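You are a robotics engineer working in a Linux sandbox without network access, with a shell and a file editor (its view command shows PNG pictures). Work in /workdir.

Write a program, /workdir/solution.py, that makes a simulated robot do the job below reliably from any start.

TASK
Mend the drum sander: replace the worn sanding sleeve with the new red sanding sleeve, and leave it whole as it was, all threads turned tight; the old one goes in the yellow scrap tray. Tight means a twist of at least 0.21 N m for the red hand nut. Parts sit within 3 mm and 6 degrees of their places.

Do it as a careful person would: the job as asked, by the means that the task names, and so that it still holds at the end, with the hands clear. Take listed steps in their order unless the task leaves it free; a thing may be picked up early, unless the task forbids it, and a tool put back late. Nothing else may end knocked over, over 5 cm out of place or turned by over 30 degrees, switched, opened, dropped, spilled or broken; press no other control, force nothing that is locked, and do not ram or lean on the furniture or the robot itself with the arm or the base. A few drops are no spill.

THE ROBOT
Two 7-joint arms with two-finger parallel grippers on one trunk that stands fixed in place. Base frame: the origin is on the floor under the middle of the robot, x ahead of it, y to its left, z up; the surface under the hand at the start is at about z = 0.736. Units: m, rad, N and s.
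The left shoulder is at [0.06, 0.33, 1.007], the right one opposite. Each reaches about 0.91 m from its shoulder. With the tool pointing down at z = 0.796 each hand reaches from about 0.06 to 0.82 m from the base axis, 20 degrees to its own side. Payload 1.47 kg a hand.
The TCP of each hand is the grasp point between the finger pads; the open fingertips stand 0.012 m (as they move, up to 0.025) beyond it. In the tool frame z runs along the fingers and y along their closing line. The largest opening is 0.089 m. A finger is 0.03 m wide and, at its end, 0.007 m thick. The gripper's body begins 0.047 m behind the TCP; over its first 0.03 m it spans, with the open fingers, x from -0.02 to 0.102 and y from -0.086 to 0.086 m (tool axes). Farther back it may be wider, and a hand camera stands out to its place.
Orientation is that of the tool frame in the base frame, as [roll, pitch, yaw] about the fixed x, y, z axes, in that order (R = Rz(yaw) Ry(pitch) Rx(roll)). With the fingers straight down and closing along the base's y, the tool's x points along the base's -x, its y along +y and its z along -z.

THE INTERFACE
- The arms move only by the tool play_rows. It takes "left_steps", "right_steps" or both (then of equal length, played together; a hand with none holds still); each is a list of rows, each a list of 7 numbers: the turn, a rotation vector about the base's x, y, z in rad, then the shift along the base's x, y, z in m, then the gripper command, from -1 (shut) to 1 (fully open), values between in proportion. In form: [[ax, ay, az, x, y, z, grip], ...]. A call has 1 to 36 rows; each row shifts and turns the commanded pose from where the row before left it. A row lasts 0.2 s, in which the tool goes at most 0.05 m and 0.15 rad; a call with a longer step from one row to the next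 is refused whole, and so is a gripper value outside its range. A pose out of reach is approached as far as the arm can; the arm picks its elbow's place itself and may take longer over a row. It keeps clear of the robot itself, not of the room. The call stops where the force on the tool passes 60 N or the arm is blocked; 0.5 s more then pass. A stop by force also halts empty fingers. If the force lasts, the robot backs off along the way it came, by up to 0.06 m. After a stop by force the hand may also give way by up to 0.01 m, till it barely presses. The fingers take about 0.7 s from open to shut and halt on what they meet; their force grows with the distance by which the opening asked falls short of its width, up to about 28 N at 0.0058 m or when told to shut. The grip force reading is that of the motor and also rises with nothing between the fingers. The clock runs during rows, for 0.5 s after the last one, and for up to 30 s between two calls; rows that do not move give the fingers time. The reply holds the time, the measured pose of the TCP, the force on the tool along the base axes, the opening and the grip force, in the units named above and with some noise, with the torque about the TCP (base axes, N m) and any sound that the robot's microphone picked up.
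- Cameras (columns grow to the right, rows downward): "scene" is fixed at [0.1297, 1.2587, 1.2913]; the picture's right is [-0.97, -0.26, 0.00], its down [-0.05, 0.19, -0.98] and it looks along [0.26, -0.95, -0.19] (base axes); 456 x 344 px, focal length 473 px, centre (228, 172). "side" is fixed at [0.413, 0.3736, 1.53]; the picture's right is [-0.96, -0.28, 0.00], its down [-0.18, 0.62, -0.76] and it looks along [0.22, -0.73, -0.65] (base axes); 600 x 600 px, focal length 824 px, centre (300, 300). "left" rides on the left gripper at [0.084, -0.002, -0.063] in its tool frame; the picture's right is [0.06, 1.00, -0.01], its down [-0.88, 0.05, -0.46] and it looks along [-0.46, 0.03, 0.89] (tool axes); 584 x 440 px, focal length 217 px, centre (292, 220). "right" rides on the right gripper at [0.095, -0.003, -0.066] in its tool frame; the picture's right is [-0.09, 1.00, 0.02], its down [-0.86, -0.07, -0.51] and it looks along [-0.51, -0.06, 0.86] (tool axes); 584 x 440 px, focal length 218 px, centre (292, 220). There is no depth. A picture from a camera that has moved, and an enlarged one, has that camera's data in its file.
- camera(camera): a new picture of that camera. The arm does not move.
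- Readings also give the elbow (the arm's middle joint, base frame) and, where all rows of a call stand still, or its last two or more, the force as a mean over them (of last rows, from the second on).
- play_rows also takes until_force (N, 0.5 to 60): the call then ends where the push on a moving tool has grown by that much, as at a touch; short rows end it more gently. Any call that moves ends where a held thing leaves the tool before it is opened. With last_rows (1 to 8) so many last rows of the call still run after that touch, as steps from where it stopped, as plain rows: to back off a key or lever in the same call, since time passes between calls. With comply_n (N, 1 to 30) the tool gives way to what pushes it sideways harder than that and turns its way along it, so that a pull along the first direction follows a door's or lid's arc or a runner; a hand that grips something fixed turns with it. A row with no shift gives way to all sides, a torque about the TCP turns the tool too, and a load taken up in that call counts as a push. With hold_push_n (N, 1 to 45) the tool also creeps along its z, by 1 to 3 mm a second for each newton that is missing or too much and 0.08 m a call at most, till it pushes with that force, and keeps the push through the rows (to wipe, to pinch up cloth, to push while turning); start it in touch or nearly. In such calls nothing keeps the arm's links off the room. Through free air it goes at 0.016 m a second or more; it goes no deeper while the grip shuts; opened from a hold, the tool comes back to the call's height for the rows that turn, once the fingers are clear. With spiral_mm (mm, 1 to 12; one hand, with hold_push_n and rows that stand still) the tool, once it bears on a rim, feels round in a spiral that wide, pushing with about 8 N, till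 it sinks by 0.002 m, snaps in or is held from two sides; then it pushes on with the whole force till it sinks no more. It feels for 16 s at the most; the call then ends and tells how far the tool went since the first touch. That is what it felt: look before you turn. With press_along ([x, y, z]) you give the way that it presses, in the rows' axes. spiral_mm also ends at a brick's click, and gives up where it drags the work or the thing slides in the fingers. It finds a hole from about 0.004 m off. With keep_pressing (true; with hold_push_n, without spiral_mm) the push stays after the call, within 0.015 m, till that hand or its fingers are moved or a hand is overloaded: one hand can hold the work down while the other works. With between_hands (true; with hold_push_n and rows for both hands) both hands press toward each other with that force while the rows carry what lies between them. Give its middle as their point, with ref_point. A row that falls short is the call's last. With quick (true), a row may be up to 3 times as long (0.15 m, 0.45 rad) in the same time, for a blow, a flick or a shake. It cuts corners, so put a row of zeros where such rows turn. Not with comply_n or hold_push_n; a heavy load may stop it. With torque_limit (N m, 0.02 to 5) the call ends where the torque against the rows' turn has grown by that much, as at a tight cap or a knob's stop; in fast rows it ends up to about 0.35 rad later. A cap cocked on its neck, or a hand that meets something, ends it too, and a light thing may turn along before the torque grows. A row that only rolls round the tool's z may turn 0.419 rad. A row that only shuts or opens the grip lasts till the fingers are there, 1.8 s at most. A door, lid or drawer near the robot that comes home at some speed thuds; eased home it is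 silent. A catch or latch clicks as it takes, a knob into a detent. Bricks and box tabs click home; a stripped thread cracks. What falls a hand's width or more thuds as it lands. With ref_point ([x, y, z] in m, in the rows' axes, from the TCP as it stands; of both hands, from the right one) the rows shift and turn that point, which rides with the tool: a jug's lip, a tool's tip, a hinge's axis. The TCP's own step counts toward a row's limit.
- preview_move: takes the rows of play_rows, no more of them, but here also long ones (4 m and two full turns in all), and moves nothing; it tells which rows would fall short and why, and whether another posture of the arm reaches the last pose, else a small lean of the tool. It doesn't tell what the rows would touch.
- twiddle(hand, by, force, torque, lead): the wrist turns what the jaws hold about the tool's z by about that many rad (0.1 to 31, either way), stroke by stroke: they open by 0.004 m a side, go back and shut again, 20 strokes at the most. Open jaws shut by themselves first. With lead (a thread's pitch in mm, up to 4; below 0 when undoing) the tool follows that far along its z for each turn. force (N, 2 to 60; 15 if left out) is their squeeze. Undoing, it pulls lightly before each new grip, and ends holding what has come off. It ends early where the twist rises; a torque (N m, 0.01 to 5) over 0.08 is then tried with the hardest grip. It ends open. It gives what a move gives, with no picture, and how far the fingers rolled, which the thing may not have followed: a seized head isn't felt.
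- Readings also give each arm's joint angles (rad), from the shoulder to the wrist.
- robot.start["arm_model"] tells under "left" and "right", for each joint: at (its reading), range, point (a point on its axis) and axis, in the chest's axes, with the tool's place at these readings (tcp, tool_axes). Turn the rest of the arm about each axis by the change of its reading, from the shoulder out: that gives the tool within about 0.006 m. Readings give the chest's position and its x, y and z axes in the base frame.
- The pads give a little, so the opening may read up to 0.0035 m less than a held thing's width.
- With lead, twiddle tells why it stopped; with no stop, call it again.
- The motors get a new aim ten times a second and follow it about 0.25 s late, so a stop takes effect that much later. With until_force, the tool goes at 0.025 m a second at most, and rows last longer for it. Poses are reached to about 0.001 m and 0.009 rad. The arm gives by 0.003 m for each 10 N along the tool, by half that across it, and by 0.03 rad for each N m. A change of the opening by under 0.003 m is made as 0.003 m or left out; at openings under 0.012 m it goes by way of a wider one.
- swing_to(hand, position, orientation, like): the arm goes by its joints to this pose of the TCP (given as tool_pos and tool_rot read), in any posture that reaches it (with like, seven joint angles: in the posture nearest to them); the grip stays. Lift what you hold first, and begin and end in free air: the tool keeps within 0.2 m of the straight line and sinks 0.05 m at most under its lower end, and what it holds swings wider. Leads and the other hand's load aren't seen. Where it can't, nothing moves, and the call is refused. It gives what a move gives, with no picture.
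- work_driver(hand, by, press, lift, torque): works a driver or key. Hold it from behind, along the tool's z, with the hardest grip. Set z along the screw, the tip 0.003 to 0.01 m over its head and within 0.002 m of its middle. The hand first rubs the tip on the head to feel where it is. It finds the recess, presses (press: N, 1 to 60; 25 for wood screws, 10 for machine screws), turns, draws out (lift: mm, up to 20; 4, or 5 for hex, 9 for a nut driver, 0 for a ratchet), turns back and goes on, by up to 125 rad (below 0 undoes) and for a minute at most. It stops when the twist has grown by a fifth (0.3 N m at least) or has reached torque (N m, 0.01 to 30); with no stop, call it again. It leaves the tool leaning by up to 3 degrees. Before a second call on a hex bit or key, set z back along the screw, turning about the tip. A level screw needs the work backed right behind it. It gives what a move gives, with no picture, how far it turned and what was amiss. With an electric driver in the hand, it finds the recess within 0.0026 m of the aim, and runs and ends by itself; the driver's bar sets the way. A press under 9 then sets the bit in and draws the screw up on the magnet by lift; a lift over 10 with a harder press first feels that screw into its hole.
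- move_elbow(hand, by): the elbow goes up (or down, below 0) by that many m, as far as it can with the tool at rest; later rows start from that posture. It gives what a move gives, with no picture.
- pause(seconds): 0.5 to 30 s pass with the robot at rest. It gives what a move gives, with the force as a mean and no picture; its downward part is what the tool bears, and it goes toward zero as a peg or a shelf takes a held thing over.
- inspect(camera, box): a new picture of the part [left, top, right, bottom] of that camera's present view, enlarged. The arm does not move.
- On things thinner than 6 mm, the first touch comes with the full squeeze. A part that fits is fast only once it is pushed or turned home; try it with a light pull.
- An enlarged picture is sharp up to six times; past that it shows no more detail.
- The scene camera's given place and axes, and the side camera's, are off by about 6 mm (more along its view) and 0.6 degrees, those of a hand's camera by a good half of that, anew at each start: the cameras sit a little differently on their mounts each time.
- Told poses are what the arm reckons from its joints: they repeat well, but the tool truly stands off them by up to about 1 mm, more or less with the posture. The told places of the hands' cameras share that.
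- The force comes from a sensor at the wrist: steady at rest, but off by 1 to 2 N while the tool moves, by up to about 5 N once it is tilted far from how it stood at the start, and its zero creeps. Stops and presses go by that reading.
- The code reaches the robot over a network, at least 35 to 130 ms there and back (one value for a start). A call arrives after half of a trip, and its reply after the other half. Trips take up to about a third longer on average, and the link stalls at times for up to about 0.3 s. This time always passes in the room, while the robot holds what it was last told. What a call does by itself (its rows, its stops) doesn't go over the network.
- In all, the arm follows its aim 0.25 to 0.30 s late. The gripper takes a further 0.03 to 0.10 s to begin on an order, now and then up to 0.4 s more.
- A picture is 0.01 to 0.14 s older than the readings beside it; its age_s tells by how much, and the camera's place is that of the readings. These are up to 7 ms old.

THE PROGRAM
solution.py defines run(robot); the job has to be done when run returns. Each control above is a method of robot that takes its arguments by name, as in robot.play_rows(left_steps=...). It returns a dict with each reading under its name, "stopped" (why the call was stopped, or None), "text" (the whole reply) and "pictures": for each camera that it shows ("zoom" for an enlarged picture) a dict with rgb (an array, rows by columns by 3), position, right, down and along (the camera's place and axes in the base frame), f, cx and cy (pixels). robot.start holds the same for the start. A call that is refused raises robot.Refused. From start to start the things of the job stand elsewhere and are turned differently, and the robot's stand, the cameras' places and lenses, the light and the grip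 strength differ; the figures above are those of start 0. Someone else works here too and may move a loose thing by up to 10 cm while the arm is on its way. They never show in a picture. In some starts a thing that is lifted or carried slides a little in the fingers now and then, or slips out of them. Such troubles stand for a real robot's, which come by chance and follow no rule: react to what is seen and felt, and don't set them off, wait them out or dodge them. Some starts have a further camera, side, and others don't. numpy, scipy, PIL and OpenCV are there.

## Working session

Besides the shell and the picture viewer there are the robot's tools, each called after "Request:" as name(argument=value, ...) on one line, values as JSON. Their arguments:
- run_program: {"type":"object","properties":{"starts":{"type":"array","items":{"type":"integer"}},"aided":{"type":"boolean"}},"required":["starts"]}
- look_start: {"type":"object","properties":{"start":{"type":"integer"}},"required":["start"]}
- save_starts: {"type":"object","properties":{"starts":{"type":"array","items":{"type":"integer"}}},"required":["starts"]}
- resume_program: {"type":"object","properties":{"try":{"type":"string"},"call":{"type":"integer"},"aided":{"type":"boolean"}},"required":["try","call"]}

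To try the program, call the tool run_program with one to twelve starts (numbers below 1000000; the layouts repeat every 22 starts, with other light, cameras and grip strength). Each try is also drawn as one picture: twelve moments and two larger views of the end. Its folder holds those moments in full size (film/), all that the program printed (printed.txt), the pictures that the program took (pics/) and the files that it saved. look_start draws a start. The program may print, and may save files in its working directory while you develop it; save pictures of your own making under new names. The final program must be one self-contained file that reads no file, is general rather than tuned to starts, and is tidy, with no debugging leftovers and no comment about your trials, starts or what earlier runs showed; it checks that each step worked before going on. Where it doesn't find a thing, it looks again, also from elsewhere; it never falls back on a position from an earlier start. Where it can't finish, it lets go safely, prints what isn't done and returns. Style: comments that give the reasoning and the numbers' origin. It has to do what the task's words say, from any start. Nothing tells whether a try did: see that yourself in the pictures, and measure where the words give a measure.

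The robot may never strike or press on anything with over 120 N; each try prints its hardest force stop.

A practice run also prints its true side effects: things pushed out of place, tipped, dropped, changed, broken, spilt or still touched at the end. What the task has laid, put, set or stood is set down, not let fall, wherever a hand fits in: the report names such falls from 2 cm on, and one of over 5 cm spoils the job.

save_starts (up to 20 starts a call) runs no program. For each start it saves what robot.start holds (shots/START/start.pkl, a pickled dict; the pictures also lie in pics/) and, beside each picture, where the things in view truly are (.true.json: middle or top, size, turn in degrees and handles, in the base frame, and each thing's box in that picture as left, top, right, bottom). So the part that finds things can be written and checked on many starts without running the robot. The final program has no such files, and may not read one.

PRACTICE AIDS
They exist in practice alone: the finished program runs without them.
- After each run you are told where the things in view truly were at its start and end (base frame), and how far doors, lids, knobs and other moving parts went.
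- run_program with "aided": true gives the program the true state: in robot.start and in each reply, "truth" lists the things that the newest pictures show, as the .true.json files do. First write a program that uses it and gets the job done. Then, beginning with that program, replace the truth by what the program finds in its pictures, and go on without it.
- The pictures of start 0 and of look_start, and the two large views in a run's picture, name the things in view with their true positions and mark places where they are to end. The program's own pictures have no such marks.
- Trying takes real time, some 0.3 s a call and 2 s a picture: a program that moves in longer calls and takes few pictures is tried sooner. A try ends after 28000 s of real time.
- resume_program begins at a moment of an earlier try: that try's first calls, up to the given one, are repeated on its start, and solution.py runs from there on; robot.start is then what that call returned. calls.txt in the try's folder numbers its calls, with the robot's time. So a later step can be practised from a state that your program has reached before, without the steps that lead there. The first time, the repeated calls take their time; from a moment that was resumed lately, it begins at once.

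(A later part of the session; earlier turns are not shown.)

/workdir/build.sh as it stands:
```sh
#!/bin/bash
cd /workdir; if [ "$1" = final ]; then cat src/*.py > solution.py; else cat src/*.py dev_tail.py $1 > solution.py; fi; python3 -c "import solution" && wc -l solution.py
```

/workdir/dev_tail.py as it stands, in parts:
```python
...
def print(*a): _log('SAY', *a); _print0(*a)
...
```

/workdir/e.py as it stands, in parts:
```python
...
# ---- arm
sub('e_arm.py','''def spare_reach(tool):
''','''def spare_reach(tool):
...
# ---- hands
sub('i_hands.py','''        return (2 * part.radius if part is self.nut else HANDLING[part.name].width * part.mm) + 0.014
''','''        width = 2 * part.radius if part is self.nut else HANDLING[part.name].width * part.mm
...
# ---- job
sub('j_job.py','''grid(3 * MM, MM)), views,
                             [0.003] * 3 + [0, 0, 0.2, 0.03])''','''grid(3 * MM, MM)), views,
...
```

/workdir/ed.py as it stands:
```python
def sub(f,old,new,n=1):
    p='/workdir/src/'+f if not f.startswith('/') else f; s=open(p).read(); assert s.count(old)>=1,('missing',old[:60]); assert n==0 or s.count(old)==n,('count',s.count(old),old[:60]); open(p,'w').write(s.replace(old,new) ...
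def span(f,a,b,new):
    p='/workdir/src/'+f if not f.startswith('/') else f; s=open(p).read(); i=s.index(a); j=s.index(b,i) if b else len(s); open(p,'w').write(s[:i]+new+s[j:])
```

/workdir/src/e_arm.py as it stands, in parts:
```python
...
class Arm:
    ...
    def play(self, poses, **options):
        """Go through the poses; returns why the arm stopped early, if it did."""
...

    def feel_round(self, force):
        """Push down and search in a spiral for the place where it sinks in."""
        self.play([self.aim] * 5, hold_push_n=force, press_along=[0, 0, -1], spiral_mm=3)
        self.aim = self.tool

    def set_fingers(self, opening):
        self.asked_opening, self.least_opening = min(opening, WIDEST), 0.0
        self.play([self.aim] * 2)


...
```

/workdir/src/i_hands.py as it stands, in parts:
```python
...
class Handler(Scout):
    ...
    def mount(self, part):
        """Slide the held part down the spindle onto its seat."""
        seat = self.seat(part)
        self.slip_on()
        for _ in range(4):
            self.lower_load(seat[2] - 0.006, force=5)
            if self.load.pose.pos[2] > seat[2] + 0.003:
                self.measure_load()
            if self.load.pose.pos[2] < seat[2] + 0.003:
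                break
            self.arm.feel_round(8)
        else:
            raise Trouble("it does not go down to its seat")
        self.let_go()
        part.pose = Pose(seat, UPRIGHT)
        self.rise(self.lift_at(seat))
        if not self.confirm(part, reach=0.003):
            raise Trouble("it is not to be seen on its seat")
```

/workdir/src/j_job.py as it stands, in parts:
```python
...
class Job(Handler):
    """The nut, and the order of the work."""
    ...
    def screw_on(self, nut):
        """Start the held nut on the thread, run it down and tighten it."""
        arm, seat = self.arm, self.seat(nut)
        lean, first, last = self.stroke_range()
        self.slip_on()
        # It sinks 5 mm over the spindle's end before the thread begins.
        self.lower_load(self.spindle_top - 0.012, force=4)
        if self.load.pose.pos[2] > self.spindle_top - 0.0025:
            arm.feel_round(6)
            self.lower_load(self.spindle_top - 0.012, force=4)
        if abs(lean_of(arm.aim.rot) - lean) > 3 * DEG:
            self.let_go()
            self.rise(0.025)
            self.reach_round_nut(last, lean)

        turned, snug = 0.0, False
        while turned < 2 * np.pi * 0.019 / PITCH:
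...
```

Request:
resume_program(try="034_start165", call=294)

```text
start 165: the program ran to its end; ended at 515 s after 0 calls; force stops 1, the hardest at 60 N; side effects: sp flange1 is still touched; picture: runs/037_start165/film.png
truly, at the start (base frame, m): steel flange middle [0.686, -0.129, 0.772], turned -99.0 degrees; steel flange middle [0.686, -0.129, 0.835], turned -99.0 degrees; small brush wheel middle [0.686, -0.129, 0.874], turned -99.0 degrees; thick washer middle [0.686, -0.129, 0.892], turned -99.0 degrees; red sanding sleeve middle [0.755, -0.249, 0.775], turned 172.0 degrees; red hand nut middle [0.686, -0.129, 0.905], turned -99.0 degrees; worn sanding sleeve middle [0.686, -0.129, 0.803], turned -99.0 degrees; yellow scrap tray top [0.483, -0.219, 0.752], turned 53.0 degrees; wood stain tin middle [0.503, -0.485, 0.807], turned 23.0 degrees; yellow scrap tray middle [0.483, -0.219, 0.762], turned 53.0 degrees; water bottle middle [0.604, 0.007, 0.811], turned -21.0 degrees
truly, at the end (base frame, m): steel flange middle [0.687, -0.129, 0.772], turned -98.0 degrees; steel flange middle [0.686, -0.13, 0.835], turned -85.0 degrees; brass spacer middle [0.561, -0.11, 0.757], turned -168.0 degrees; small brush wheel middle [0.481, 0.0, 0.764], turned -63.0 degrees; thick washer middle [0.571, -0.331, 0.75], turned -117.0 degrees; red sanding sleeve middle [0.687, -0.129, 0.803], turned 163.0 degrees; red hand nut middle [0.66, -0.3, 0.758], turned -12.0 degrees; worn sanding sleeve middle [0.482, -0.22, 0.779], turned -102.0 degrees; yellow scrap tray top [0.483, -0.219, 0.752], turned 53.0 degrees; water bottle middle [0.604, 0.007, 0.811], turned -21.0 degrees; leaflet middle [0.915, -0.124, 0.874], turned -99.0 degrees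; yellow scrap tray middle [0.483, -0.219, 0.762], turned 53.0 degrees; wood stain tin middle [0.503, -0.485, 0.807], turned 23.0 degrees
stopped in row 2 (right hand): the force on the tool changed by as much as was asked; the commanded pose now lies on the row's line, as far along as the tool got 515.0 [0.6857, -0.1294, 0.8629] [2.2, 1.9, -1.6] 0.052
```

Request:
resume_program(try="034_start165", call=292)

```text
start 165: the program ran to its end; ended at 513 s after 0 calls; force stops 1, the hardest at 60 N; side effects: sp flange1 is still touched; picture: runs/038_start165/film.png
truly, at the start (base frame, m): steel flange middle [0.686, -0.129, 0.772], turned -99.0 degrees; steel flange middle [0.686, -0.129, 0.835], turned -99.0 degrees; small brush wheel middle [0.686, -0.129, 0.874], turned -99.0 degrees; thick washer middle [0.686, -0.129, 0.892], turned -99.0 degrees; red sanding sleeve middle [0.755, -0.249, 0.775], turned 172.0 degrees; red hand nut middle [0.686, -0.129, 0.905], turned -99.0 degrees; worn sanding sleeve middle [0.686, -0.129, 0.803], turned -99.0 degrees; yellow scrap tray top [0.483, -0.219, 0.752], turned 53.0 degrees; wood stain tin middle [0.503, -0.485, 0.807], turned 23.0 degrees; yellow scrap tray middle [0.483, -0.219, 0.762], turned 53.0 degrees; water bottle middle [0.604, 0.007, 0.811], turned -21.0 degrees
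truly, at the end (base frame, m): steel flange middle [0.687, -0.129, 0.772], turned -98.0 degrees; steel flange middle [0.686, -0.13, 0.836], turned -85.0 degrees; brass spacer middle [0.561, -0.11, 0.757], turned -168.0 degrees; small brush wheel middle [0.481, 0.0, 0.764], turned -63.0 degrees; thick washer middle [0.571, -0.331, 0.75], turned -117.0 degrees; red sanding sleeve middle [0.687, -0.129, 0.803], turned 163.0 degrees; red hand nut middle [0.66, -0.3, 0.758], turned -12.0 degrees; worn sanding sleeve middle [0.482, -0.22, 0.779], turned -102.0 degrees; yellow scrap tray top [0.483, -0.219, 0.752], turned 53.0 degrees; water bottle middle [0.604, 0.007, 0.811], turned -21.0 degrees; leaflet middle [0.915, -0.124, 0.874], turned -99.0 degrees; yellow scrap tray middle [0.483, -0.219, 0.762], turned 53.0 degrees; wood stain tin middle [0.503, -0.485, 0.807], turned 23.0 degrees
stopped in row 5 (right hand): the force on the tool passed its limit at 60 N (the readings are from after the stop); the commanded pose is now the measured one 512.7 [0.686, -0.1295, 0.8631] [1.3, 0.8, 0.1] 0.052
```

```bash
cd /workdir && grep -h "mount>lower_load>feel\|mount>slip_on>lower_load" runs/033_start1{44,49,58}/log.txt | sed -E 's/ q \[.*\] ey\S+//; s/the force on the tool changed by as much as was asked.*/ASKED/; s/\(right hand\)//' | cut -c1-190 | awk '/l39|l40|l49|l48|l50|l38/'
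```

```text
  #309 t549 mount>slip_on>lower_load>feel until_for=4 p [ 661.8 -120.   973.2] h19 l49 F [-1.1  0.  -0.7] Mz -0.060 w53.6 g7
  #311 t554 transfer>mount>lower_load>feel until_for=5 p [ 661.9 -120.5  894. ] h19 l49 F [-1.1  0.2 -0.9] Mz -0.080 w53.2 g8 stopped in row 22 : ASKED
  #312 t559 transfer>mount>lower_load>feel until_for=5 p [ 661.9 -120.2  834.4] h19 l49 F [-1.2  0.4  0.3] Mz -0.060 w53.2 g7 stopped in row 17 : ASKED
  #313 t560 transfer>mount>lower_load>feel until_for=5 p [ 661.9 -120.2  834.2] h19 l50 F [-1.2 -0.1  0.4] Mz -0.010 w53.2 g7 stopped in row 2 : ASKED
  #340 t608 mount>slip_on>lower_load>feel until_for=4 p [ 666.1 -117.8  936.3] h19 l39 F [-0.4  0.  -1.4] Mz -0.040 w57.2 g28
  #342 t614 transfer>mount>lower_load>feel until_for=5 p [ 666.1 -118.6  856.7] h19 l39 F [ 0.3 -1.6  0.3] Mz -0.010 w56.8 g28 stopped in row 21 : ASKED
  #343 t615 transfer>mount>lower_load>feel until_for=5 p [ 666.1 -118.6  856.7] h19 l39 F [ 0.  -0.8  0.3] Mz -0.030 w56.8 g28 stopped in row 2 : ASKED
  #310 t578 mount>slip_on>lower_load>feel until_for=4 p [638.9 -29.8 967.1] h27 l49 F [-0.1  0.5 -0.3] Mz -0.060 w50.8 g8
  #312 t586 transfer>mount>lower_load>feel until_for=5 p [639.5 -29.6 837.2] h27 l49 F [-1.1 -0.6  3.9] Mz -0.020 w50.8 g8
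  #295 t512 mount>slip_on>lower_load>feel until_for=4 p [666.1 -81.7 966.4] h22 l49 F [0.6 0.3 0.3] Mz 0.050 w52.5 g10
  #297 t521 transfer>mount>lower_load>feel until_for=5 p [666.5 -81.8 831.6] h22 l49 F [0.  0.5 1.1] Mz -0.010 w52.5 g10 stopped in row 36 : ASKED
  #298 t522 transfer>mount>lower_load>feel until_for=5 p [666.5 -81.9 831.6] h22 l49 F [0.3 0.4 1.2] Mz 0.020 w52.5 g10 stopped in row 2 : ASKED
```

```bash
cd /workdir && cat > solution.py <<'E'
def run(robot):
    def show(n, s): print(n, (s.get("stopped") or "")[:70], s["time"], s["right_tool_pos"], s["right_contact_force"], s["right_gripper_width"]); return s
    show("start", robot.start)
    s = show("push", robot.play_rows(right_steps=[[0, 0, 0, 0, 0, 0, -1]] * 5, hold_push_n=8, press_along=[0, 0, -1]))
    for _ in range(3):
        n = int((s["right_tool_pos"][2] - 0.857) / 0.004) + 1
        s = show("feel", robot.play_rows(right_steps=[[0, 0, 0, 0, 0, -0.004, -1]] * n, until_force=5))
E
```

```text
(no output)
```

Request:
resume_program(try="034_start165", call=291)

```text
start 165: the program ran to its end; ended at 511 s after 4 calls; force stops 0; side effects: sp flange1 is still touched; picture: runs/039_start165/film.png
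truly, at the start (base frame, m): steel flange middle [0.686, -0.129, 0.772], turned -99.0 degrees; steel flange middle [0.686, -0.129, 0.835], turned -99.0 degrees; small brush wheel middle [0.686, -0.129, 0.874], turned -99.0 degrees; thick washer middle [0.686, -0.129, 0.892], turned -99.0 degrees; red sanding sleeve middle [0.755, -0.249, 0.775], turned 172.0 degrees; red hand nut middle [0.686, -0.129, 0.905], turned -99.0 degrees; worn sanding sleeve middle [0.686, -0.129, 0.803], turned -99.0 degrees; yellow scrap tray top [0.483, -0.219, 0.752], turned 53.0 degrees; wood stain tin middle [0.503, -0.485, 0.807], turned 23.0 degrees; yellow scrap tray middle [0.483, -0.219, 0.762], turned 53.0 degrees; water bottle middle [0.604, 0.007, 0.811], turned -21.0 degrees
truly, at the end (base frame, m): steel flange middle [0.686, -0.129, 0.772], turned -99.0 degrees; rubber drum middle [0.687, -0.129, 0.804], turned -99.0 degrees; steel flange middle [0.687, -0.129, 0.835], turned -99.0 degrees; brass spacer middle [0.561, -0.11, 0.757], turned -168.0 degrees; small brush wheel middle [0.481, 0.0, 0.764], turned -63.0 degrees; thick washer middle [0.571, -0.331, 0.75], turned -117.0 degrees; red sanding sleeve middle [0.687, -0.129, 0.803], turned -176.0 degrees; red hand nut middle [0.66, -0.3, 0.758], turned -12.0 degrees; worn sanding sleeve middle [0.482, -0.22, 0.779], turned -102.0 degrees; yellow scrap tray top [0.483, -0.219, 0.752], turned 53.0 degrees; water bottle middle [0.604, 0.007, 0.811], turned -21.0 degrees; leaflet middle [0.915, -0.124, 0.874], turned -99.0 degrees; yellow scrap tray middle [0.483, -0.219, 0.762], turned 53.0 degrees; wood stain tin middle [0.503, -0.485, 0.807], turned 23.0 degrees
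start  504.3 [0.6841, -0.1291, 0.9176] [-0.9, 0.9, -2.0] 0.0536
push  505.9 [0.6838, -0.1292, 0.8986] [-0.6, 1.0, -2.1] 0.0536
feel stopped in row 11 (right hand): the force on the tool changed by as mu 509.0 [0.684, -0.1294, 0.8588] [-0.9, 0.7, -0.9] 0.0536
feel stopped in row 1 (right hand): the force on the tool changed by as muc 510.1 [0.684, -0.1294, 0.8588] [-0.5, 0.9, -0.8] 0.0536
feel stopped in row 1 (right hand): the force on the tool changed by as muc 511.3 [0.684, -0.1294, 0.8588] [-0.4, 0.9, -0.6] 0.0536
```

```bash
cd /workdir && python3 - <<'E'
from ed import *
span('e_arm.py','    def feel_round(self, force):','    def set_fingers','''    def push_down(self, force, **options):
        """Push down lightly; tells whether the hand sank."""
        height = self.tool.pos[2]
        self.play([self.aim] * 5, hold_push_n=force, press_along=[0, 0, -1], **options)
        self.aim = self.tool
        return self.tool.pos[2] < height - 0.002

''')
sub('i_hands.py','''            self.arm.feel_round(8)
''','''            # A push takes a part over the spindle's chamfered shoulder, where a
            # spiral would only wrench at it.  The drum's rim has no chamfer.
            if part.rings is SLEEVE or not self.arm.push_down(8):
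                self.arm.push_down(8, spiral_mm=3)
''')
sub('j_job.py','arm.feel_round(6)','arm.push_down(6, spiral_mm=3)')
E
grep -n "feel_round" src/*.py; cat > h_catch.py <<'E'


# ---- practice harness: halt each part 8 mm short of its seat once
_lower0 = Job.lower_load; _caught = set()
def _lower(self, height, force):
    part = self.load
    if force == 5 and part.name not in _caught and part.rings is not SLEEVE:
        _caught.add(part.name); height += 0.014 if part.name in ('washer', 'spacer') else 0.04
    return _lower0(self, height, force)
Job.lower_load = _lower
E
./build.sh h_catch.py
```

```text
2248 solution.py
```

Request:
run_program(starts=[173,174,175,176], aided=true)

```text
start 173: the program ran to its end; ended at 845 s after 492 calls; force stops 0; side effects: none; picture: runs/040_start173/film.png
truly, at the start (base frame, m): steel flange middle [0.673, -0.138, 0.769], turned -93.0 degrees; steel flange middle [0.673, -0.138, 0.832], turned -93.0 degrees; brass spacer middle [0.673, -0.138, 0.845], turned -93.0 degrees; small brush wheel middle [0.673, -0.138, 0.87], turned -93.0 degrees; thick washer middle [0.673, -0.138, 0.888], turned -93.0 degrees; red sanding sleeve middle [0.697, -0.248, 0.772], turned 168.0 degrees; red hand nut middle [0.673, -0.138, 0.903], turned 73.0 degrees; worn sanding sleeve middle [0.673, -0.138, 0.8], turned -93.0 degrees; yellow scrap tray top [0.634, -0.402, 0.749], turned -85.0 degrees
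truly, at the end (base frame, m): steel flange middle [0.673, -0.138, 0.769], turned -93.0 degrees; steel flange middle [0.674, -0.137, 0.832], turned -93.0 degrees; brass spacer middle [0.674, -0.138, 0.845], turned -93.0 degrees; small brush wheel middle [0.673, -0.138, 0.87], turned -93.0 degrees; thick washer middle [0.674, -0.138, 0.888], turned -92.0 degrees; red sanding sleeve middle [0.673, -0.138, 0.8], turned 163.0 degrees; red hand nut middle [0.673, -0.138, 0.901], turned -114.0 degrees; worn sanding sleeve middle [0.633, -0.405, 0.776], turned -118.0 degrees; yellow scrap tray top [0.634, -0.402, 0.749], turned -85.0 degrees
The new sleeve is on, the nut is tight and the old sleeve is in the tray.

start 174: the program ran to its end; ended at 906 s after 509 calls; force stops 0; side effects: none; picture: runs/040_start174/film.png
truly, at the start (base frame, m): steel flange middle [0.692, -0.29, 0.766], turned -104.0 degrees; steel flange middle [0.692, -0.29, 0.831], turned -104.0 degrees; brass spacer middle [0.692, -0.29, 0.844], turned -104.0 degrees; small brush wheel middle [0.692, -0.29, 0.869], turned -104.0 degrees; thick washer middle [0.692, -0.29, 0.888], turned -104.0 degrees; red sanding sleeve middle [0.54, -0.275, 0.77], turned -131.0 degrees; red hand nut middle [0.692, -0.29, 0.901], turned -104.0 degrees; worn sanding sleeve middle [0.692, -0.29, 0.798], turned -104.0 degrees; yellow scrap tray top [0.593, -0.489, 0.745], turned -100.0 degrees
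truly, at the end (base frame, m): steel flange middle [0.692, -0.29, 0.766], turned -104.0 degrees; steel flange middle [0.692, -0.29, 0.831], turned -104.0 degrees; brass spacer middle [0.692, -0.29, 0.844], turned -103.0 degrees; small brush wheel middle [0.692, -0.289, 0.869], turned -103.0 degrees; thick washer middle [0.692, -0.29, 0.888], turned -102.0 degrees; red sanding sleeve middle [0.693, -0.29, 0.798], turned -134.0 degrees; red hand nut middle [0.692, -0.29, 0.901], turned -37.0 degrees; worn sanding sleeve middle [0.592, -0.49, 0.773], turned -124.0 degrees; yellow scrap tray top [0.593, -0.489, 0.745], turned -100.0 degrees; water bottle middle [0.593, -0.13, 0.805], turned 68.0 degrees
The new sleeve is on, the nut is tight and the old sleeve is in the tray.

start 175: the program ran to its end; ended at 910 s after 510 calls; force stops 0; side effects: none; picture: runs/040_start175/film.png
truly, at the start (base frame, m): steel flange middle [0.692, -0.178, 0.756], turned -97.0 degrees; steel flange middle [0.692, -0.178, 0.821], turned -97.0 degrees; brass spacer middle [0.692, -0.178, 0.834], turned -97.0 degrees; small brush wheel middle [0.692, -0.178, 0.86], turned -97.0 degrees; thick washer middle [0.692, -0.178, 0.878], turned -97.0 degrees; red sanding sleeve middle [0.667, -0.26, 0.759], turned -11.0 degrees; red hand nut middle [0.692, -0.178, 0.892], turned -97.0 degrees; worn sanding sleeve middle [0.692, -0.178, 0.788], turned -97.0 degrees; yellow scrap tray top [0.629, -0.448, 0.735], turned -91.0 degrees; small spray bottle middle [0.398, -0.517, 0.843], turned 112.0 degrees; water bottle middle [0.477, -0.285, 0.794], turned 146.0 degrees
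truly, at the end (base frame, m): steel flange middle [0.693, -0.178, 0.756], turned -96.0 degrees; steel flange middle [0.693, -0.178, 0.821], turned -97.0 degrees; small brush wheel middle [0.692, -0.178, 0.86], turned -97.0 degrees; thick washer middle [0.693, -0.178, 0.878], turned -96.0 degrees; red sanding sleeve middle [0.693, -0.178, 0.788], turned -45.0 degrees; red hand nut middle [0.692, -0.178, 0.892], turned 169.0 degrees; worn sanding sleeve middle [0.628, -0.45, 0.763], turned 148.0 degrees; yellow scrap tray top [0.63, -0.448, 0.735], turned -91.0 degrees; water bottle middle [0.477, -0.285, 0.794], turned 146.0 degrees
The new sleeve is on, the nut is tight and the old sleeve is in the tray.

start 176: the program ran to its end; ended at 953 s after 557 calls; force stops 0; side effects: none; picture: runs/040_start176/film.png
truly, at the start (base frame, m): steel flange middle [0.677, -0.186, 0.762], turned -91.0 degrees; steel flange middle [0.677, -0.186, 0.829], turned -91.0 degrees; small brush wheel middle [0.677, -0.186, 0.87], turned -91.0 degrees; thick washer middle [0.677, -0.186, 0.889], turned -91.0 degrees; red sanding sleeve middle [0.508, -0.224, 0.766], turned -111.0 degrees; red hand nut middle [0.677, -0.186, 0.907], turned -129.0 degrees; worn sanding sleeve middle [0.677, -0.186, 0.795], turned -91.0 degrees; yellow scrap tray top [0.651, -0.459, 0.74], turned -93.0 degrees; yellow scrap tray middle [0.651, -0.459, 0.751], turned -93.0 degrees
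truly, at the end (base frame, m): steel flange middle [0.677, -0.186, 0.762], turned -92.0 degrees; steel flange middle [0.677, -0.186, 0.829], turned -92.0 degrees; small brush wheel middle [0.676, -0.186, 0.87], turned -62.0 degrees; thick washer middle [0.677, -0.186, 0.889], turned -92.0 degrees; red sanding sleeve middle [0.677, -0.186, 0.795], turned -171.0 degrees; red hand nut middle [0.677, -0.186, 0.903], turned 16.0 degrees; worn sanding sleeve middle [0.65, -0.46, 0.77], turned -117.0 degrees; yellow scrap tray top [0.651, -0.459, 0.74], turned -93.0 degrees
brush wheel: it slipped out of the fingers; trying again
brush wheel: it slipped out of the fingers; trying again
The new sleeve is on, the nut is tight and the old sleeve is in the tray.
```

```bash
cd /workdir && echo "pushes: $(cat runs/040*/log.txt | grep -c push_down), spirals: $(cat runs/040*/log.txt | grep -c spiral_mm)"; ./build.sh final && cp solution.py final_041.py && cp -r src src_041 && grep -n -i "harness\|_log\|pickle\|open(\|truth" solution.py; awk 'length>100' solution.py
```

```text
pushes: 18, spirals: 2
2174 solution.py
```

Request:
run_program(starts=[177,178,179,180,181,182,183,184,185,186,187])

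```text
start 177: the program ran to its end; ended at 943 s after 533 calls; force stops 0; side effects: none; picture: runs/041_start177/film.png
truly, at the start (base frame, m): steel flange middle [0.714, -0.244, 0.762], turned -101.0 degrees; steel flange middle [0.714, -0.244, 0.83], turned -101.0 degrees; small brush wheel middle [0.714, -0.244, 0.871], turned -101.0 degrees; thick washer middle [0.714, -0.244, 0.891], turned -101.0 degrees; red sanding sleeve middle [0.728, -0.13, 0.765], turned 85.0 degrees; red hand nut middle [0.714, -0.244, 0.908], turned 26.0 degrees; worn sanding sleeve middle [0.714, -0.244, 0.796], turned -101.0 degrees; yellow scrap tray top [0.568, -0.4, 0.74], turned 13.0 degrees; small spray bottle middle [0.601, 0.022, 0.848], turned 100.0 degrees
truly, at the end (base frame, m): steel flange middle [0.714, -0.244, 0.762], turned -101.0 degrees; steel flange middle [0.714, -0.244, 0.83], turned -98.0 degrees; small brush wheel middle [0.714, -0.244, 0.871], turned -99.0 degrees; thick washer middle [0.714, -0.244, 0.891], turned -93.0 degrees; red sanding sleeve middle [0.714, -0.244, 0.796], turned 47.0 degrees; red hand nut middle [0.714, -0.244, 0.905], turned -100.0 degrees; worn sanding sleeve middle [0.57, -0.4, 0.769], turned -116.0 degrees; yellow scrap tray top [0.568, -0.4, 0.74], turned 13.0 degrees; water bottle middle [0.557, -0.14, 0.799], turned 5.0 degrees; small spray bottle middle [0.601, 0.022, 0.848], turned 100.0 degrees
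washer: the fingers did not get it; trying again
The new sleeve is on, the nut is tight and the old sleeve is in the tray.

start 178: the program ran to its end; ended at 816 s after 463 calls; force stops 0; side effects: none; picture: runs/041_start178/film.png
truly, at the start (base frame, m): steel flange middle [0.689, -0.252, 0.763], turned -94.0 degrees; steel flange middle [0.689, -0.252, 0.827], turned -94.0 degrees; small brush wheel middle [0.689, -0.252, 0.865], turned -94.0 degrees; thick washer middle [0.689, -0.252, 0.884], turned -94.0 degrees; red sanding sleeve middle [0.481, -0.397, 0.766], turned -34.0 degrees; red hand nut middle [0.689, -0.252, 0.899], turned -126.0 degrees; worn sanding sleeve middle [0.689, -0.252, 0.794], turned -94.0 degrees; yellow scrap tray top [0.685, -0.419, 0.742], turned -112.0 degrees; small spray bottle middle [0.641, -0.061, 0.85], turned -153.0 degrees; yellow scrap tray middle [0.685, -0.419, 0.752], turned -112.0 degrees
truly, at the end (base frame, m): steel flange middle [0.689, -0.252, 0.763], turned -94.0 degrees; steel flange middle [0.689, -0.252, 0.827], turned -95.0 degrees; small brush wheel middle [0.689, -0.252, 0.865], turned -97.0 degrees; thick washer middle [0.689, -0.252, 0.884], turned -96.0 degrees; red sanding sleeve middle [0.688, -0.252, 0.794], turned -21.0 degrees; red hand nut middle [0.689, -0.252, 0.897], turned -120.0 degrees; worn sanding sleeve middle [0.685, -0.419, 0.77], turned -109.0 degrees; yellow scrap tray top [0.686, -0.419, 0.742], turned -112.0 degrees; small spray bottle middle [0.641, -0.061, 0.85], turned -153.0 degrees
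The new sleeve is on, the nut is tight and the old sleeve is in the tray.

start 179: the program ran to its end; ended at 860 s after 496 calls; force stops 0; side effects: none; picture: runs/041_start179/film.png
truly, at the start (base frame, m): steel flange middle [0.707, -0.283, 0.774], turned -100.0 degrees; steel flange middle [0.707, -0.283, 0.837], turned -100.0 degrees; brass spacer middle [0.707, -0.283, 0.85], turned -100.0 degrees; small brush wheel middle [0.707, -0.283, 0.876], turned -100.0 degrees; thick washer middle [0.707, -0.283, 0.894], turned -100.0 degrees; red sanding sleeve middle [0.595, -0.253, 0.777], turned 67.0 degrees; red hand nut middle [0.707, -0.283, 0.907], turned -100.0 degrees; worn sanding sleeve middle [0.707, -0.283, 0.805], turned -100.0 degrees; yellow scrap tray top [0.665, -0.434, 0.753], turned 45.0 degrees; yellow scrap tray middle [0.665, -0.434, 0.765], turned 45.0 degrees
truly, at the end (base frame, m): steel flange middle [0.707, -0.283, 0.774], turned -100.0 degrees; steel flange middle [0.707, -0.283, 0.837], turned -101.0 degrees; brass spacer middle [0.707, -0.283, 0.85], turned -101.0 degrees; small brush wheel middle [0.707, -0.283, 0.876], turned -100.0 degrees; thick washer middle [0.707, -0.283, 0.894], turned -100.0 degrees; red sanding sleeve middle [0.707, -0.282, 0.805], turned 63.0 degrees; red hand nut middle [0.707, -0.283, 0.907], turned 173.0 degrees; worn sanding sleeve middle [0.666, -0.435, 0.781], turned -113.0 degrees; yellow scrap tray top [0.665, -0.434, 0.753], turned 45.0 degrees
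The new sleeve is on, the nut is tight and the old sleeve is in the tray.

start 180: the program ran to its end; ended at 874 s after 484 calls; force stops 0; side effects: none; picture: runs/041_start180/film.png
truly, at the start (base frame, m): steel flange middle [0.672, -0.08, 0.763], turned -90.0 degrees; steel flange middle [0.672, -0.08, 0.83], turned -90.0 degrees; small brush wheel middle [0.672, -0.08, 0.87], turned -90.0 degrees; thick washer middle [0.672, -0.08, 0.889], turned -90.0 degrees; red sanding sleeve middle [0.661, -0.224, 0.767], turned 33.0 degrees; red hand nut middle [0.672, -0.08, 0.906], turned -101.0 degrees; worn sanding sleeve middle [0.672, -0.08, 0.796], turned -90.0 degrees; yellow scrap tray top [0.659, -0.358, 0.742], turned -96.0 degrees; glue bottle middle [0.472, -0.318, 0.826], turned -127.0 degrees; short silver stud middle [0.61, 0.458, 0.754], turned -90.0 degrees
truly, at the end (base frame, m): steel flange middle [0.672, -0.08, 0.763], turned -90.0 degrees; steel flange middle [0.672, -0.08, 0.83], turned -90.0 degrees; small brush wheel middle [0.672, -0.08, 0.87], turned -89.0 degrees; thick washer middle [0.672, -0.08, 0.889], turned -57.0 degrees; red sanding sleeve middle [0.672, -0.08, 0.796], turned 75.0 degrees; red hand nut middle [0.672, -0.08, 0.903], turned 7.0 degrees; worn sanding sleeve middle [0.66, -0.36, 0.771], turned -174.0 degrees; yellow scrap tray top [0.659, -0.358, 0.742], turned -96.0 degrees; glue bottle middle [0.472, -0.318, 0.826], turned -127.0 degrees
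washer: the fingers did not get it; trying again
The new sleeve is on, the nut is tight and the old sleeve is in the tray.

start 181: the program ran to its end; ended at 901 s after 514 calls; force stops 0; side effects: none; picture: runs/041_start181/film.png
truly, at the start (base frame, m): steel flange middle [0.675, -0.066, 0.759], turned -90.0 degrees; steel flange middle [0.675, -0.066, 0.826], turned -90.0 degrees; brass spacer middle [0.675, -0.066, 0.84], turned -90.0 degrees; small brush wheel middle [0.675, -0.066, 0.866], turned -90.0 degrees; thick washer middle [0.675, -0.066, 0.886], turned -90.0 degrees; red sanding sleeve middle [0.517, -0.151, 0.763], turned -13.0 degrees; red hand nut middle [0.675, -0.066, 0.903], turned -28.0 degrees; worn sanding sleeve middle [0.675, -0.066, 0.792], turned -90.0 degrees; yellow scrap tray top [0.645, -0.243, 0.738], turned -90.0 degrees; water bottle middle [0.449, -0.315, 0.797], turned 106.0 degrees; yellow scrap tray middle [0.645, -0.243, 0.749], turned -90.0 degrees
truly, at the end (base frame, m): steel flange middle [0.675, -0.066, 0.759], turned -89.0 degrees; steel flange middle [0.675, -0.065, 0.826], turned -87.0 degrees; brass spacer middle [0.675, -0.066, 0.84], turned -87.0 degrees; small brush wheel middle [0.675, -0.065, 0.866], turned -90.0 degrees; thick washer middle [0.675, -0.066, 0.886], turned -85.0 degrees; red sanding sleeve middle [0.675, -0.066, 0.792], turned -12.0 degrees; red hand nut middle [0.675, -0.066, 0.9], turned -41.0 degrees; worn sanding sleeve middle [0.647, -0.243, 0.767], turned -120.0 degrees; yellow scrap tray top [0.645, -0.243, 0.738], turned -90.0 degrees; short silver stud middle [0.614, 0.375, 0.75], turned -90.0 degrees
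The new sleeve is on, the nut is tight and the old sleeve is in the tray.

start 182: the program ran to its end; ended at 904 s after 519 calls; force stops 0; side effects: none; picture: runs/041_start182/film.png
truly, at the start (base frame, m): steel flange middle [0.646, -0.023, 0.771], turned -90.0 degrees; steel flange middle [0.646, -0.023, 0.838], turned -90.0 degrees; small brush wheel middle [0.646, -0.023, 0.878], turned -90.0 degrees; thick washer middle [0.646, -0.023, 0.897], turned -90.0 degrees; red sanding sleeve middle [0.678, 0.069, 0.775], turned -142.0 degrees; red hand nut middle [0.646, -0.023, 0.914], turned 173.0 degrees; worn sanding sleeve middle [0.646, -0.023, 0.804], turned -90.0 degrees; yellow scrap tray top [0.621, -0.307, 0.75], turned -96.0 degrees
truly, at the end (base frame, m): steel flange middle [0.646, -0.023, 0.771], turned -90.0 degrees; steel flange middle [0.646, -0.023, 0.838], turned -89.0 degrees; small brush wheel middle [0.646, -0.023, 0.878], turned -87.0 degrees; thick washer middle [0.646, -0.023, 0.897], turned -89.0 degrees; red sanding sleeve middle [0.647, -0.023, 0.804], turned -73.0 degrees; red hand nut middle [0.646, -0.023, 0.911], turned -112.0 degrees; worn sanding sleeve middle [0.62, -0.308, 0.779], turned -116.0 degrees; yellow scrap tray top [0.621, -0.307, 0.75], turned -96.0 degrees
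brush wheel: it slipped out of the fingers; trying again
The new sleeve is on, the nut is tight and the old sleeve is in the tray.

start 183: the program ran to its end; ended at 817 s after 468 calls; force stops 0; side effects: none; picture: runs/041_start183/film.png
truly, at the start (base frame, m): steel flange middle [0.664, -0.08, 0.758], turned -89.0 degrees; steel flange middle [0.664, -0.08, 0.823], turned -89.0 degrees; small brush wheel middle [0.664, -0.08, 0.862], turned -89.0 degrees; thick washer middle [0.664, -0.08, 0.881], turned -89.0 degrees; red sanding sleeve middle [0.705, -0.258, 0.761], turned 22.0 degrees; red hand nut middle [0.664, -0.08, 0.897], turned 72.0 degrees; worn sanding sleeve middle [0.664, -0.08, 0.79], turned -89.0 degrees; yellow scrap tray top [0.517, -0.164, 0.737], turned 113.0 degrees; water bottle middle [0.476, -0.417, 0.796], turned 58.0 degrees; yellow scrap tray middle [0.517, -0.164, 0.747], turned 113.0 degrees
truly, at the end (base frame, m): steel flange middle [0.664, -0.08, 0.758], turned -89.0 degrees; steel flange middle [0.665, -0.08, 0.823], turned -88.0 degrees; small brush wheel middle [0.664, -0.08, 0.862], turned -88.0 degrees; thick washer middle [0.665, -0.08, 0.881], turned -88.0 degrees; red sanding sleeve middle [0.665, -0.08, 0.79], turned 37.0 degrees; red hand nut middle [0.664, -0.08, 0.894], turned -169.0 degrees; worn sanding sleeve middle [0.517, -0.165, 0.765], turned -91.0 degrees; yellow scrap tray top [0.517, -0.164, 0.737], turned 113.0 degrees; yellow scrap tray middle [0.517, -0.164, 0.747], turned 113.0 degrees; glue bottle middle [0.592, 0.111, 0.821], turned 96.0 degrees; water bottle middle [0.476, -0.417, 0.796], turned 58.0 degrees
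The new sleeve is on, the nut is tight and the old sleeve is in the tray.

start 184: the program ran to its end; ended at 1097 s after 625 calls; force stops 0; side effects: none; picture: runs/041_start184/film.png
truly, at the start (base frame, m): steel flange middle [0.668, 0.009, 0.761], turned -86.0 degrees; steel flange middle [0.668, 0.009, 0.826], turned -86.0 degrees; small brush wheel middle [0.668, 0.009, 0.865], turned -86.0 degrees; thick washer middle [0.668, 0.009, 0.883], turned -86.0 degrees; red sanding sleeve middle [0.59, -0.08, 0.764], turned 175.0 degrees; red hand nut middle [0.668, 0.009, 0.897], turned -86.0 degrees; worn sanding sleeve middle [0.668, 0.009, 0.793], turned -86.0 degrees; yellow scrap tray top [0.686, -0.29, 0.74], turned -100.0 degrees; wood stain tin middle [0.561, 0.176, 0.795], turned -160.0 degrees
truly, at the end (base frame, m): steel flange middle [0.669, 0.009, 0.761], turned -87.0 degrees; steel flange middle [0.668, 0.009, 0.826], turned -78.0 degrees; small brush wheel middle [0.668, 0.009, 0.865], turned -101.0 degrees; thick washer middle [0.668, 0.009, 0.883], turned -83.0 degrees; red sanding sleeve middle [0.668, 0.009, 0.793], turned 164.0 degrees; red hand nut middle [0.668, 0.009, 0.897], turned -70.0 degrees; worn sanding sleeve middle [0.687, -0.29, 0.768], turned -111.0 degrees; yellow scrap tray top [0.686, -0.29, 0.74], turned -100.0 degrees; wood stain tin middle [0.561, 0.176, 0.795], turned -160.0 degrees
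The new sleeve is on, the nut is tight and the old sleeve is in the tray.

start 185: the program ran to its end; ended at 1319 s after 776 calls; force stops 0; side effects: none; picture: runs/041_start185/film.png
truly, at the start (base frame, m): steel flange middle [0.686, -0.038, 0.765], turned -85.0 degrees; steel flange middle [0.686, -0.038, 0.83], turned -85.0 degrees; small brush wheel middle [0.686, -0.038, 0.869], turned -85.0 degrees; thick washer middle [0.686, -0.038, 0.888], turned -85.0 degrees; red sanding sleeve middle [0.581, -0.183, 0.768], turned 136.0 degrees; red hand nut middle [0.686, -0.038, 0.904], turned 33.0 degrees; worn sanding sleeve middle [0.686, -0.038, 0.797], turned -85.0 degrees; yellow scrap tray top [0.707, -0.283, 0.744], turned -90.0 degrees
truly, at the end (base frame, m): steel flange middle [0.686, -0.039, 0.765], turned -85.0 degrees; steel flange middle [0.686, -0.038, 0.83], turned -95.0 degrees; small brush wheel middle [0.5, 0.101, 0.757], turned -66.0 degrees; thick washer middle [0.481, -0.08, 0.743], turned -78.0 degrees; red sanding sleeve middle [0.686, -0.039, 0.797], turned 141.0 degrees; red hand nut middle [0.442, 0.008, 0.751], turned 35.0 degrees; worn sanding sleeve middle [0.708, -0.283, 0.773], turned -106.0 degrees; yellow scrap tray top [0.707, -0.283, 0.744], turned -90.0 degrees
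flange: the fingers did not get it; trying again
spacer: it slipped out of the fingers; trying again
spacer: it slipped out of the fingers; trying again
Stopped: the spacer is nowhere to be seen.
Not done: put on the spacer, put on the brush wheel, put on the washer, screw on the hand nut.

start 186: the program ran to its end; ended at 917 s after 500 calls; force stops 0; side effects: none; picture: runs/041_start186/film.png
truly, at the start (base frame, m): steel flange middle [0.682, -0.101, 0.764], turned -96.0 degrees; steel flange middle [0.682, -0.101, 0.827], turned -96.0 degrees; small brush wheel middle [0.682, -0.101, 0.865], turned -96.0 degrees; thick washer middle [0.682, -0.101, 0.884], turned -96.0 degrees; red sanding sleeve middle [0.742, -0.201, 0.768], turned -64.0 degrees; red hand nut middle [0.682, -0.101, 0.897], turned -96.0 degrees; worn sanding sleeve middle [0.682, -0.101, 0.795], turned -96.0 degrees; yellow scrap tray top [0.575, -0.228, 0.744], turned 17.0 degrees; wood stain tin middle [0.584, 0.101, 0.799], turned 114.0 degrees
truly, at the end (base frame, m): steel flange middle [0.682, -0.101, 0.764], turned -96.0 degrees; steel flange middle [0.682, -0.101, 0.827], turned -95.0 degrees; small brush wheel middle [0.682, -0.101, 0.865], turned -97.0 degrees; thick washer middle [0.682, -0.101, 0.884], turned -97.0 degrees; red sanding sleeve middle [0.683, -0.101, 0.795], turned -47.0 degrees; red hand nut middle [0.682, -0.101, 0.897], turned -70.0 degrees; worn sanding sleeve middle [0.575, -0.228, 0.771], turned -105.0 degrees; yellow scrap tray top [0.576, -0.228, 0.744], turned 17.0 degrees; wood stain tin middle [0.584, 0.101, 0.799], turned 114.0 degrees; short silver stud middle [0.666, 0.344, 0.756], turned -96.0 degrees
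new sleeve: it is not where it was; trying again
The new sleeve is on, the nut is tight and the old sleeve is in the tray.

start 187: the program ran to its end; ended at 933 s after 540 calls; force stops 0; side effects: none; picture: runs/041_start187/film.png
truly, at the start (base frame, m): steel flange middle [0.686, -0.129, 0.772], turned -99.0 degrees; steel flange middle [0.686, -0.129, 0.835], turned -99.0 degrees; brass spacer middle [0.686, -0.129, 0.848], turned -99.0 degrees; small brush wheel middle [0.686, -0.129, 0.874], turned -99.0 degrees; thick washer middle [0.686, -0.129, 0.892], turned -99.0 degrees; red sanding sleeve middle [0.755, -0.249, 0.775], turned 172.0 degrees; red hand nut middle [0.686, -0.129, 0.905], turned -99.0 degrees; worn sanding sleeve middle [0.686, -0.129, 0.803], turned -99.0 degrees; yellow scrap tray top [0.483, -0.219, 0.752], turned 53.0 degrees; water bottle middle [0.604, 0.007, 0.811], turned -21.0 degrees; yellow scrap tray middle [0.483, -0.219, 0.762], turned 53.0 degrees
truly, at the end (base frame, m): steel flange middle [0.687, -0.13, 0.772], turned -99.0 degrees; steel flange middle [0.687, -0.129, 0.835], turned -54.0 degrees; brass spacer middle [0.687, -0.129, 0.848], turned -90.0 degrees; small brush wheel middle [0.686, -0.129, 0.874], turned -98.0 degrees; thick washer middle [0.687, -0.13, 0.892], turned -98.0 degrees; red sanding sleeve middle [0.687, -0.129, 0.803], turned -174.0 degrees; red hand nut middle [0.686, -0.129, 0.905], turned -149.0 degrees; worn sanding sleeve middle [0.483, -0.22, 0.779], turned -102.0 degrees; yellow scrap tray top [0.483, -0.219, 0.752], turned 53.0 degrees; water bottle middle [0.604, 0.007, 0.811], turned -21.0 degrees; yellow scrap tray middle [0.483, -0.219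, 0.762], turned 53.0 degrees
flange: it slipped out of the fingers; trying again
The new sleeve is on, the nut is tight and the old sleeve is in the tray.
```

```bash
cd /workdir; ls runs/041_start185/pics | grep png | tr '\n' ' ' | sed 's/.png//g; s/_zoom/z/g; s/_right/r/g' | cut -c330-
```

```text
76z 383z 395z 398z 403z 409z 418z 421z 425z 428z 431r 434r 437r 440r 443r 446r 449r 452r 455r 459r 462r 465r 468z 471z 474z 477z 481z 484z 487z 490z 493z 496z 499z 502z 506z 509z 512z 515z 518z 521z 524z 527z 531z 534z 537z 540z 543z 546z 549z 552z 556z 560z 563z 566z 569r 572r 575r 578r 581r 584r 587r 590r 593r 596r 600r 603r 606z 609z 612z 615z 618z 621z 625z 628z 631z 635z 638z 641z 644z 647z 650z 653z 657z 660z 663z 666z 669z 672z 675z 678z 681z 684z 687z 691z 694z 697z 701z 704z 707z 710z 713r 716r 719r 722r 725r 728r 732r 735r 738r 741r 744r 747r 750z 753z 756z 759z 762z 765z 768z 771z 775z 778z 781z 784z 787z 790z 793z 796z 799z 802z 805z 808z 811z 815z 818z 821z 824z 827z 830z 833z 
```

View /workdir/runs/041_start185/film.png

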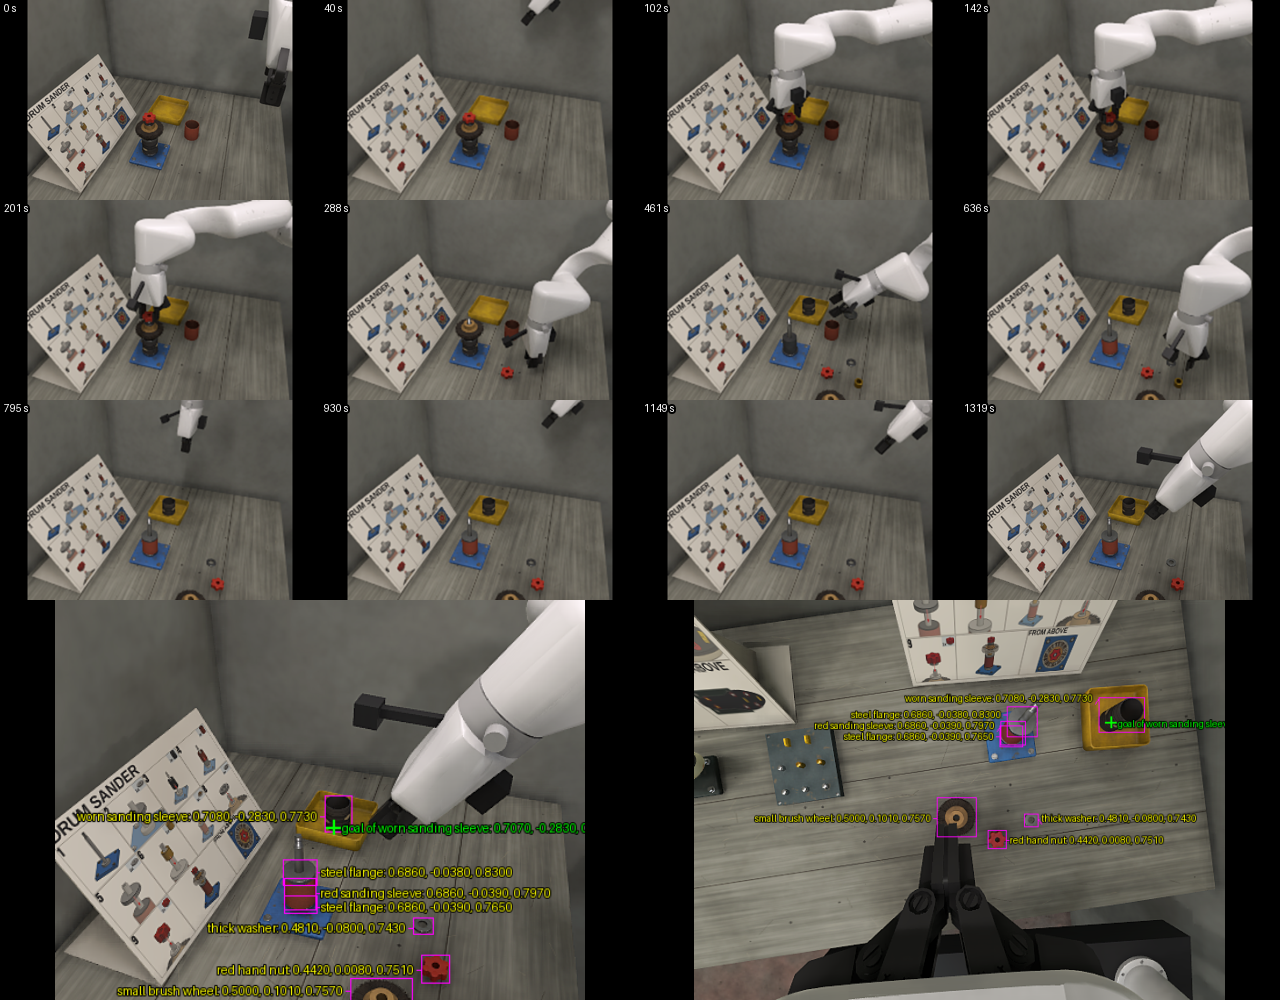

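```bash
cd /workdir && python3 - <<'E'
from PIL import Image, ImageDraw
import glob
ns=[398,403,409,418,421,425,437,440,455]
W=500
M=Image.new('RGB',(W*3,378*3))
for k,n in enumerate(ns):
    im=Image.open(glob.glob(f'runs/041_start185/pics/{n:03d}_*.png')[0]).convert('RGB'); im.thumbnail((W,W)); ImageDraw.Draw(im).text((4,4),str(n),fill=(255,255,0)); M.paste(im,((k%3)*W,(k//3)*378))
M.save('pics/m185.png')
E
```

```text
(no output)
```

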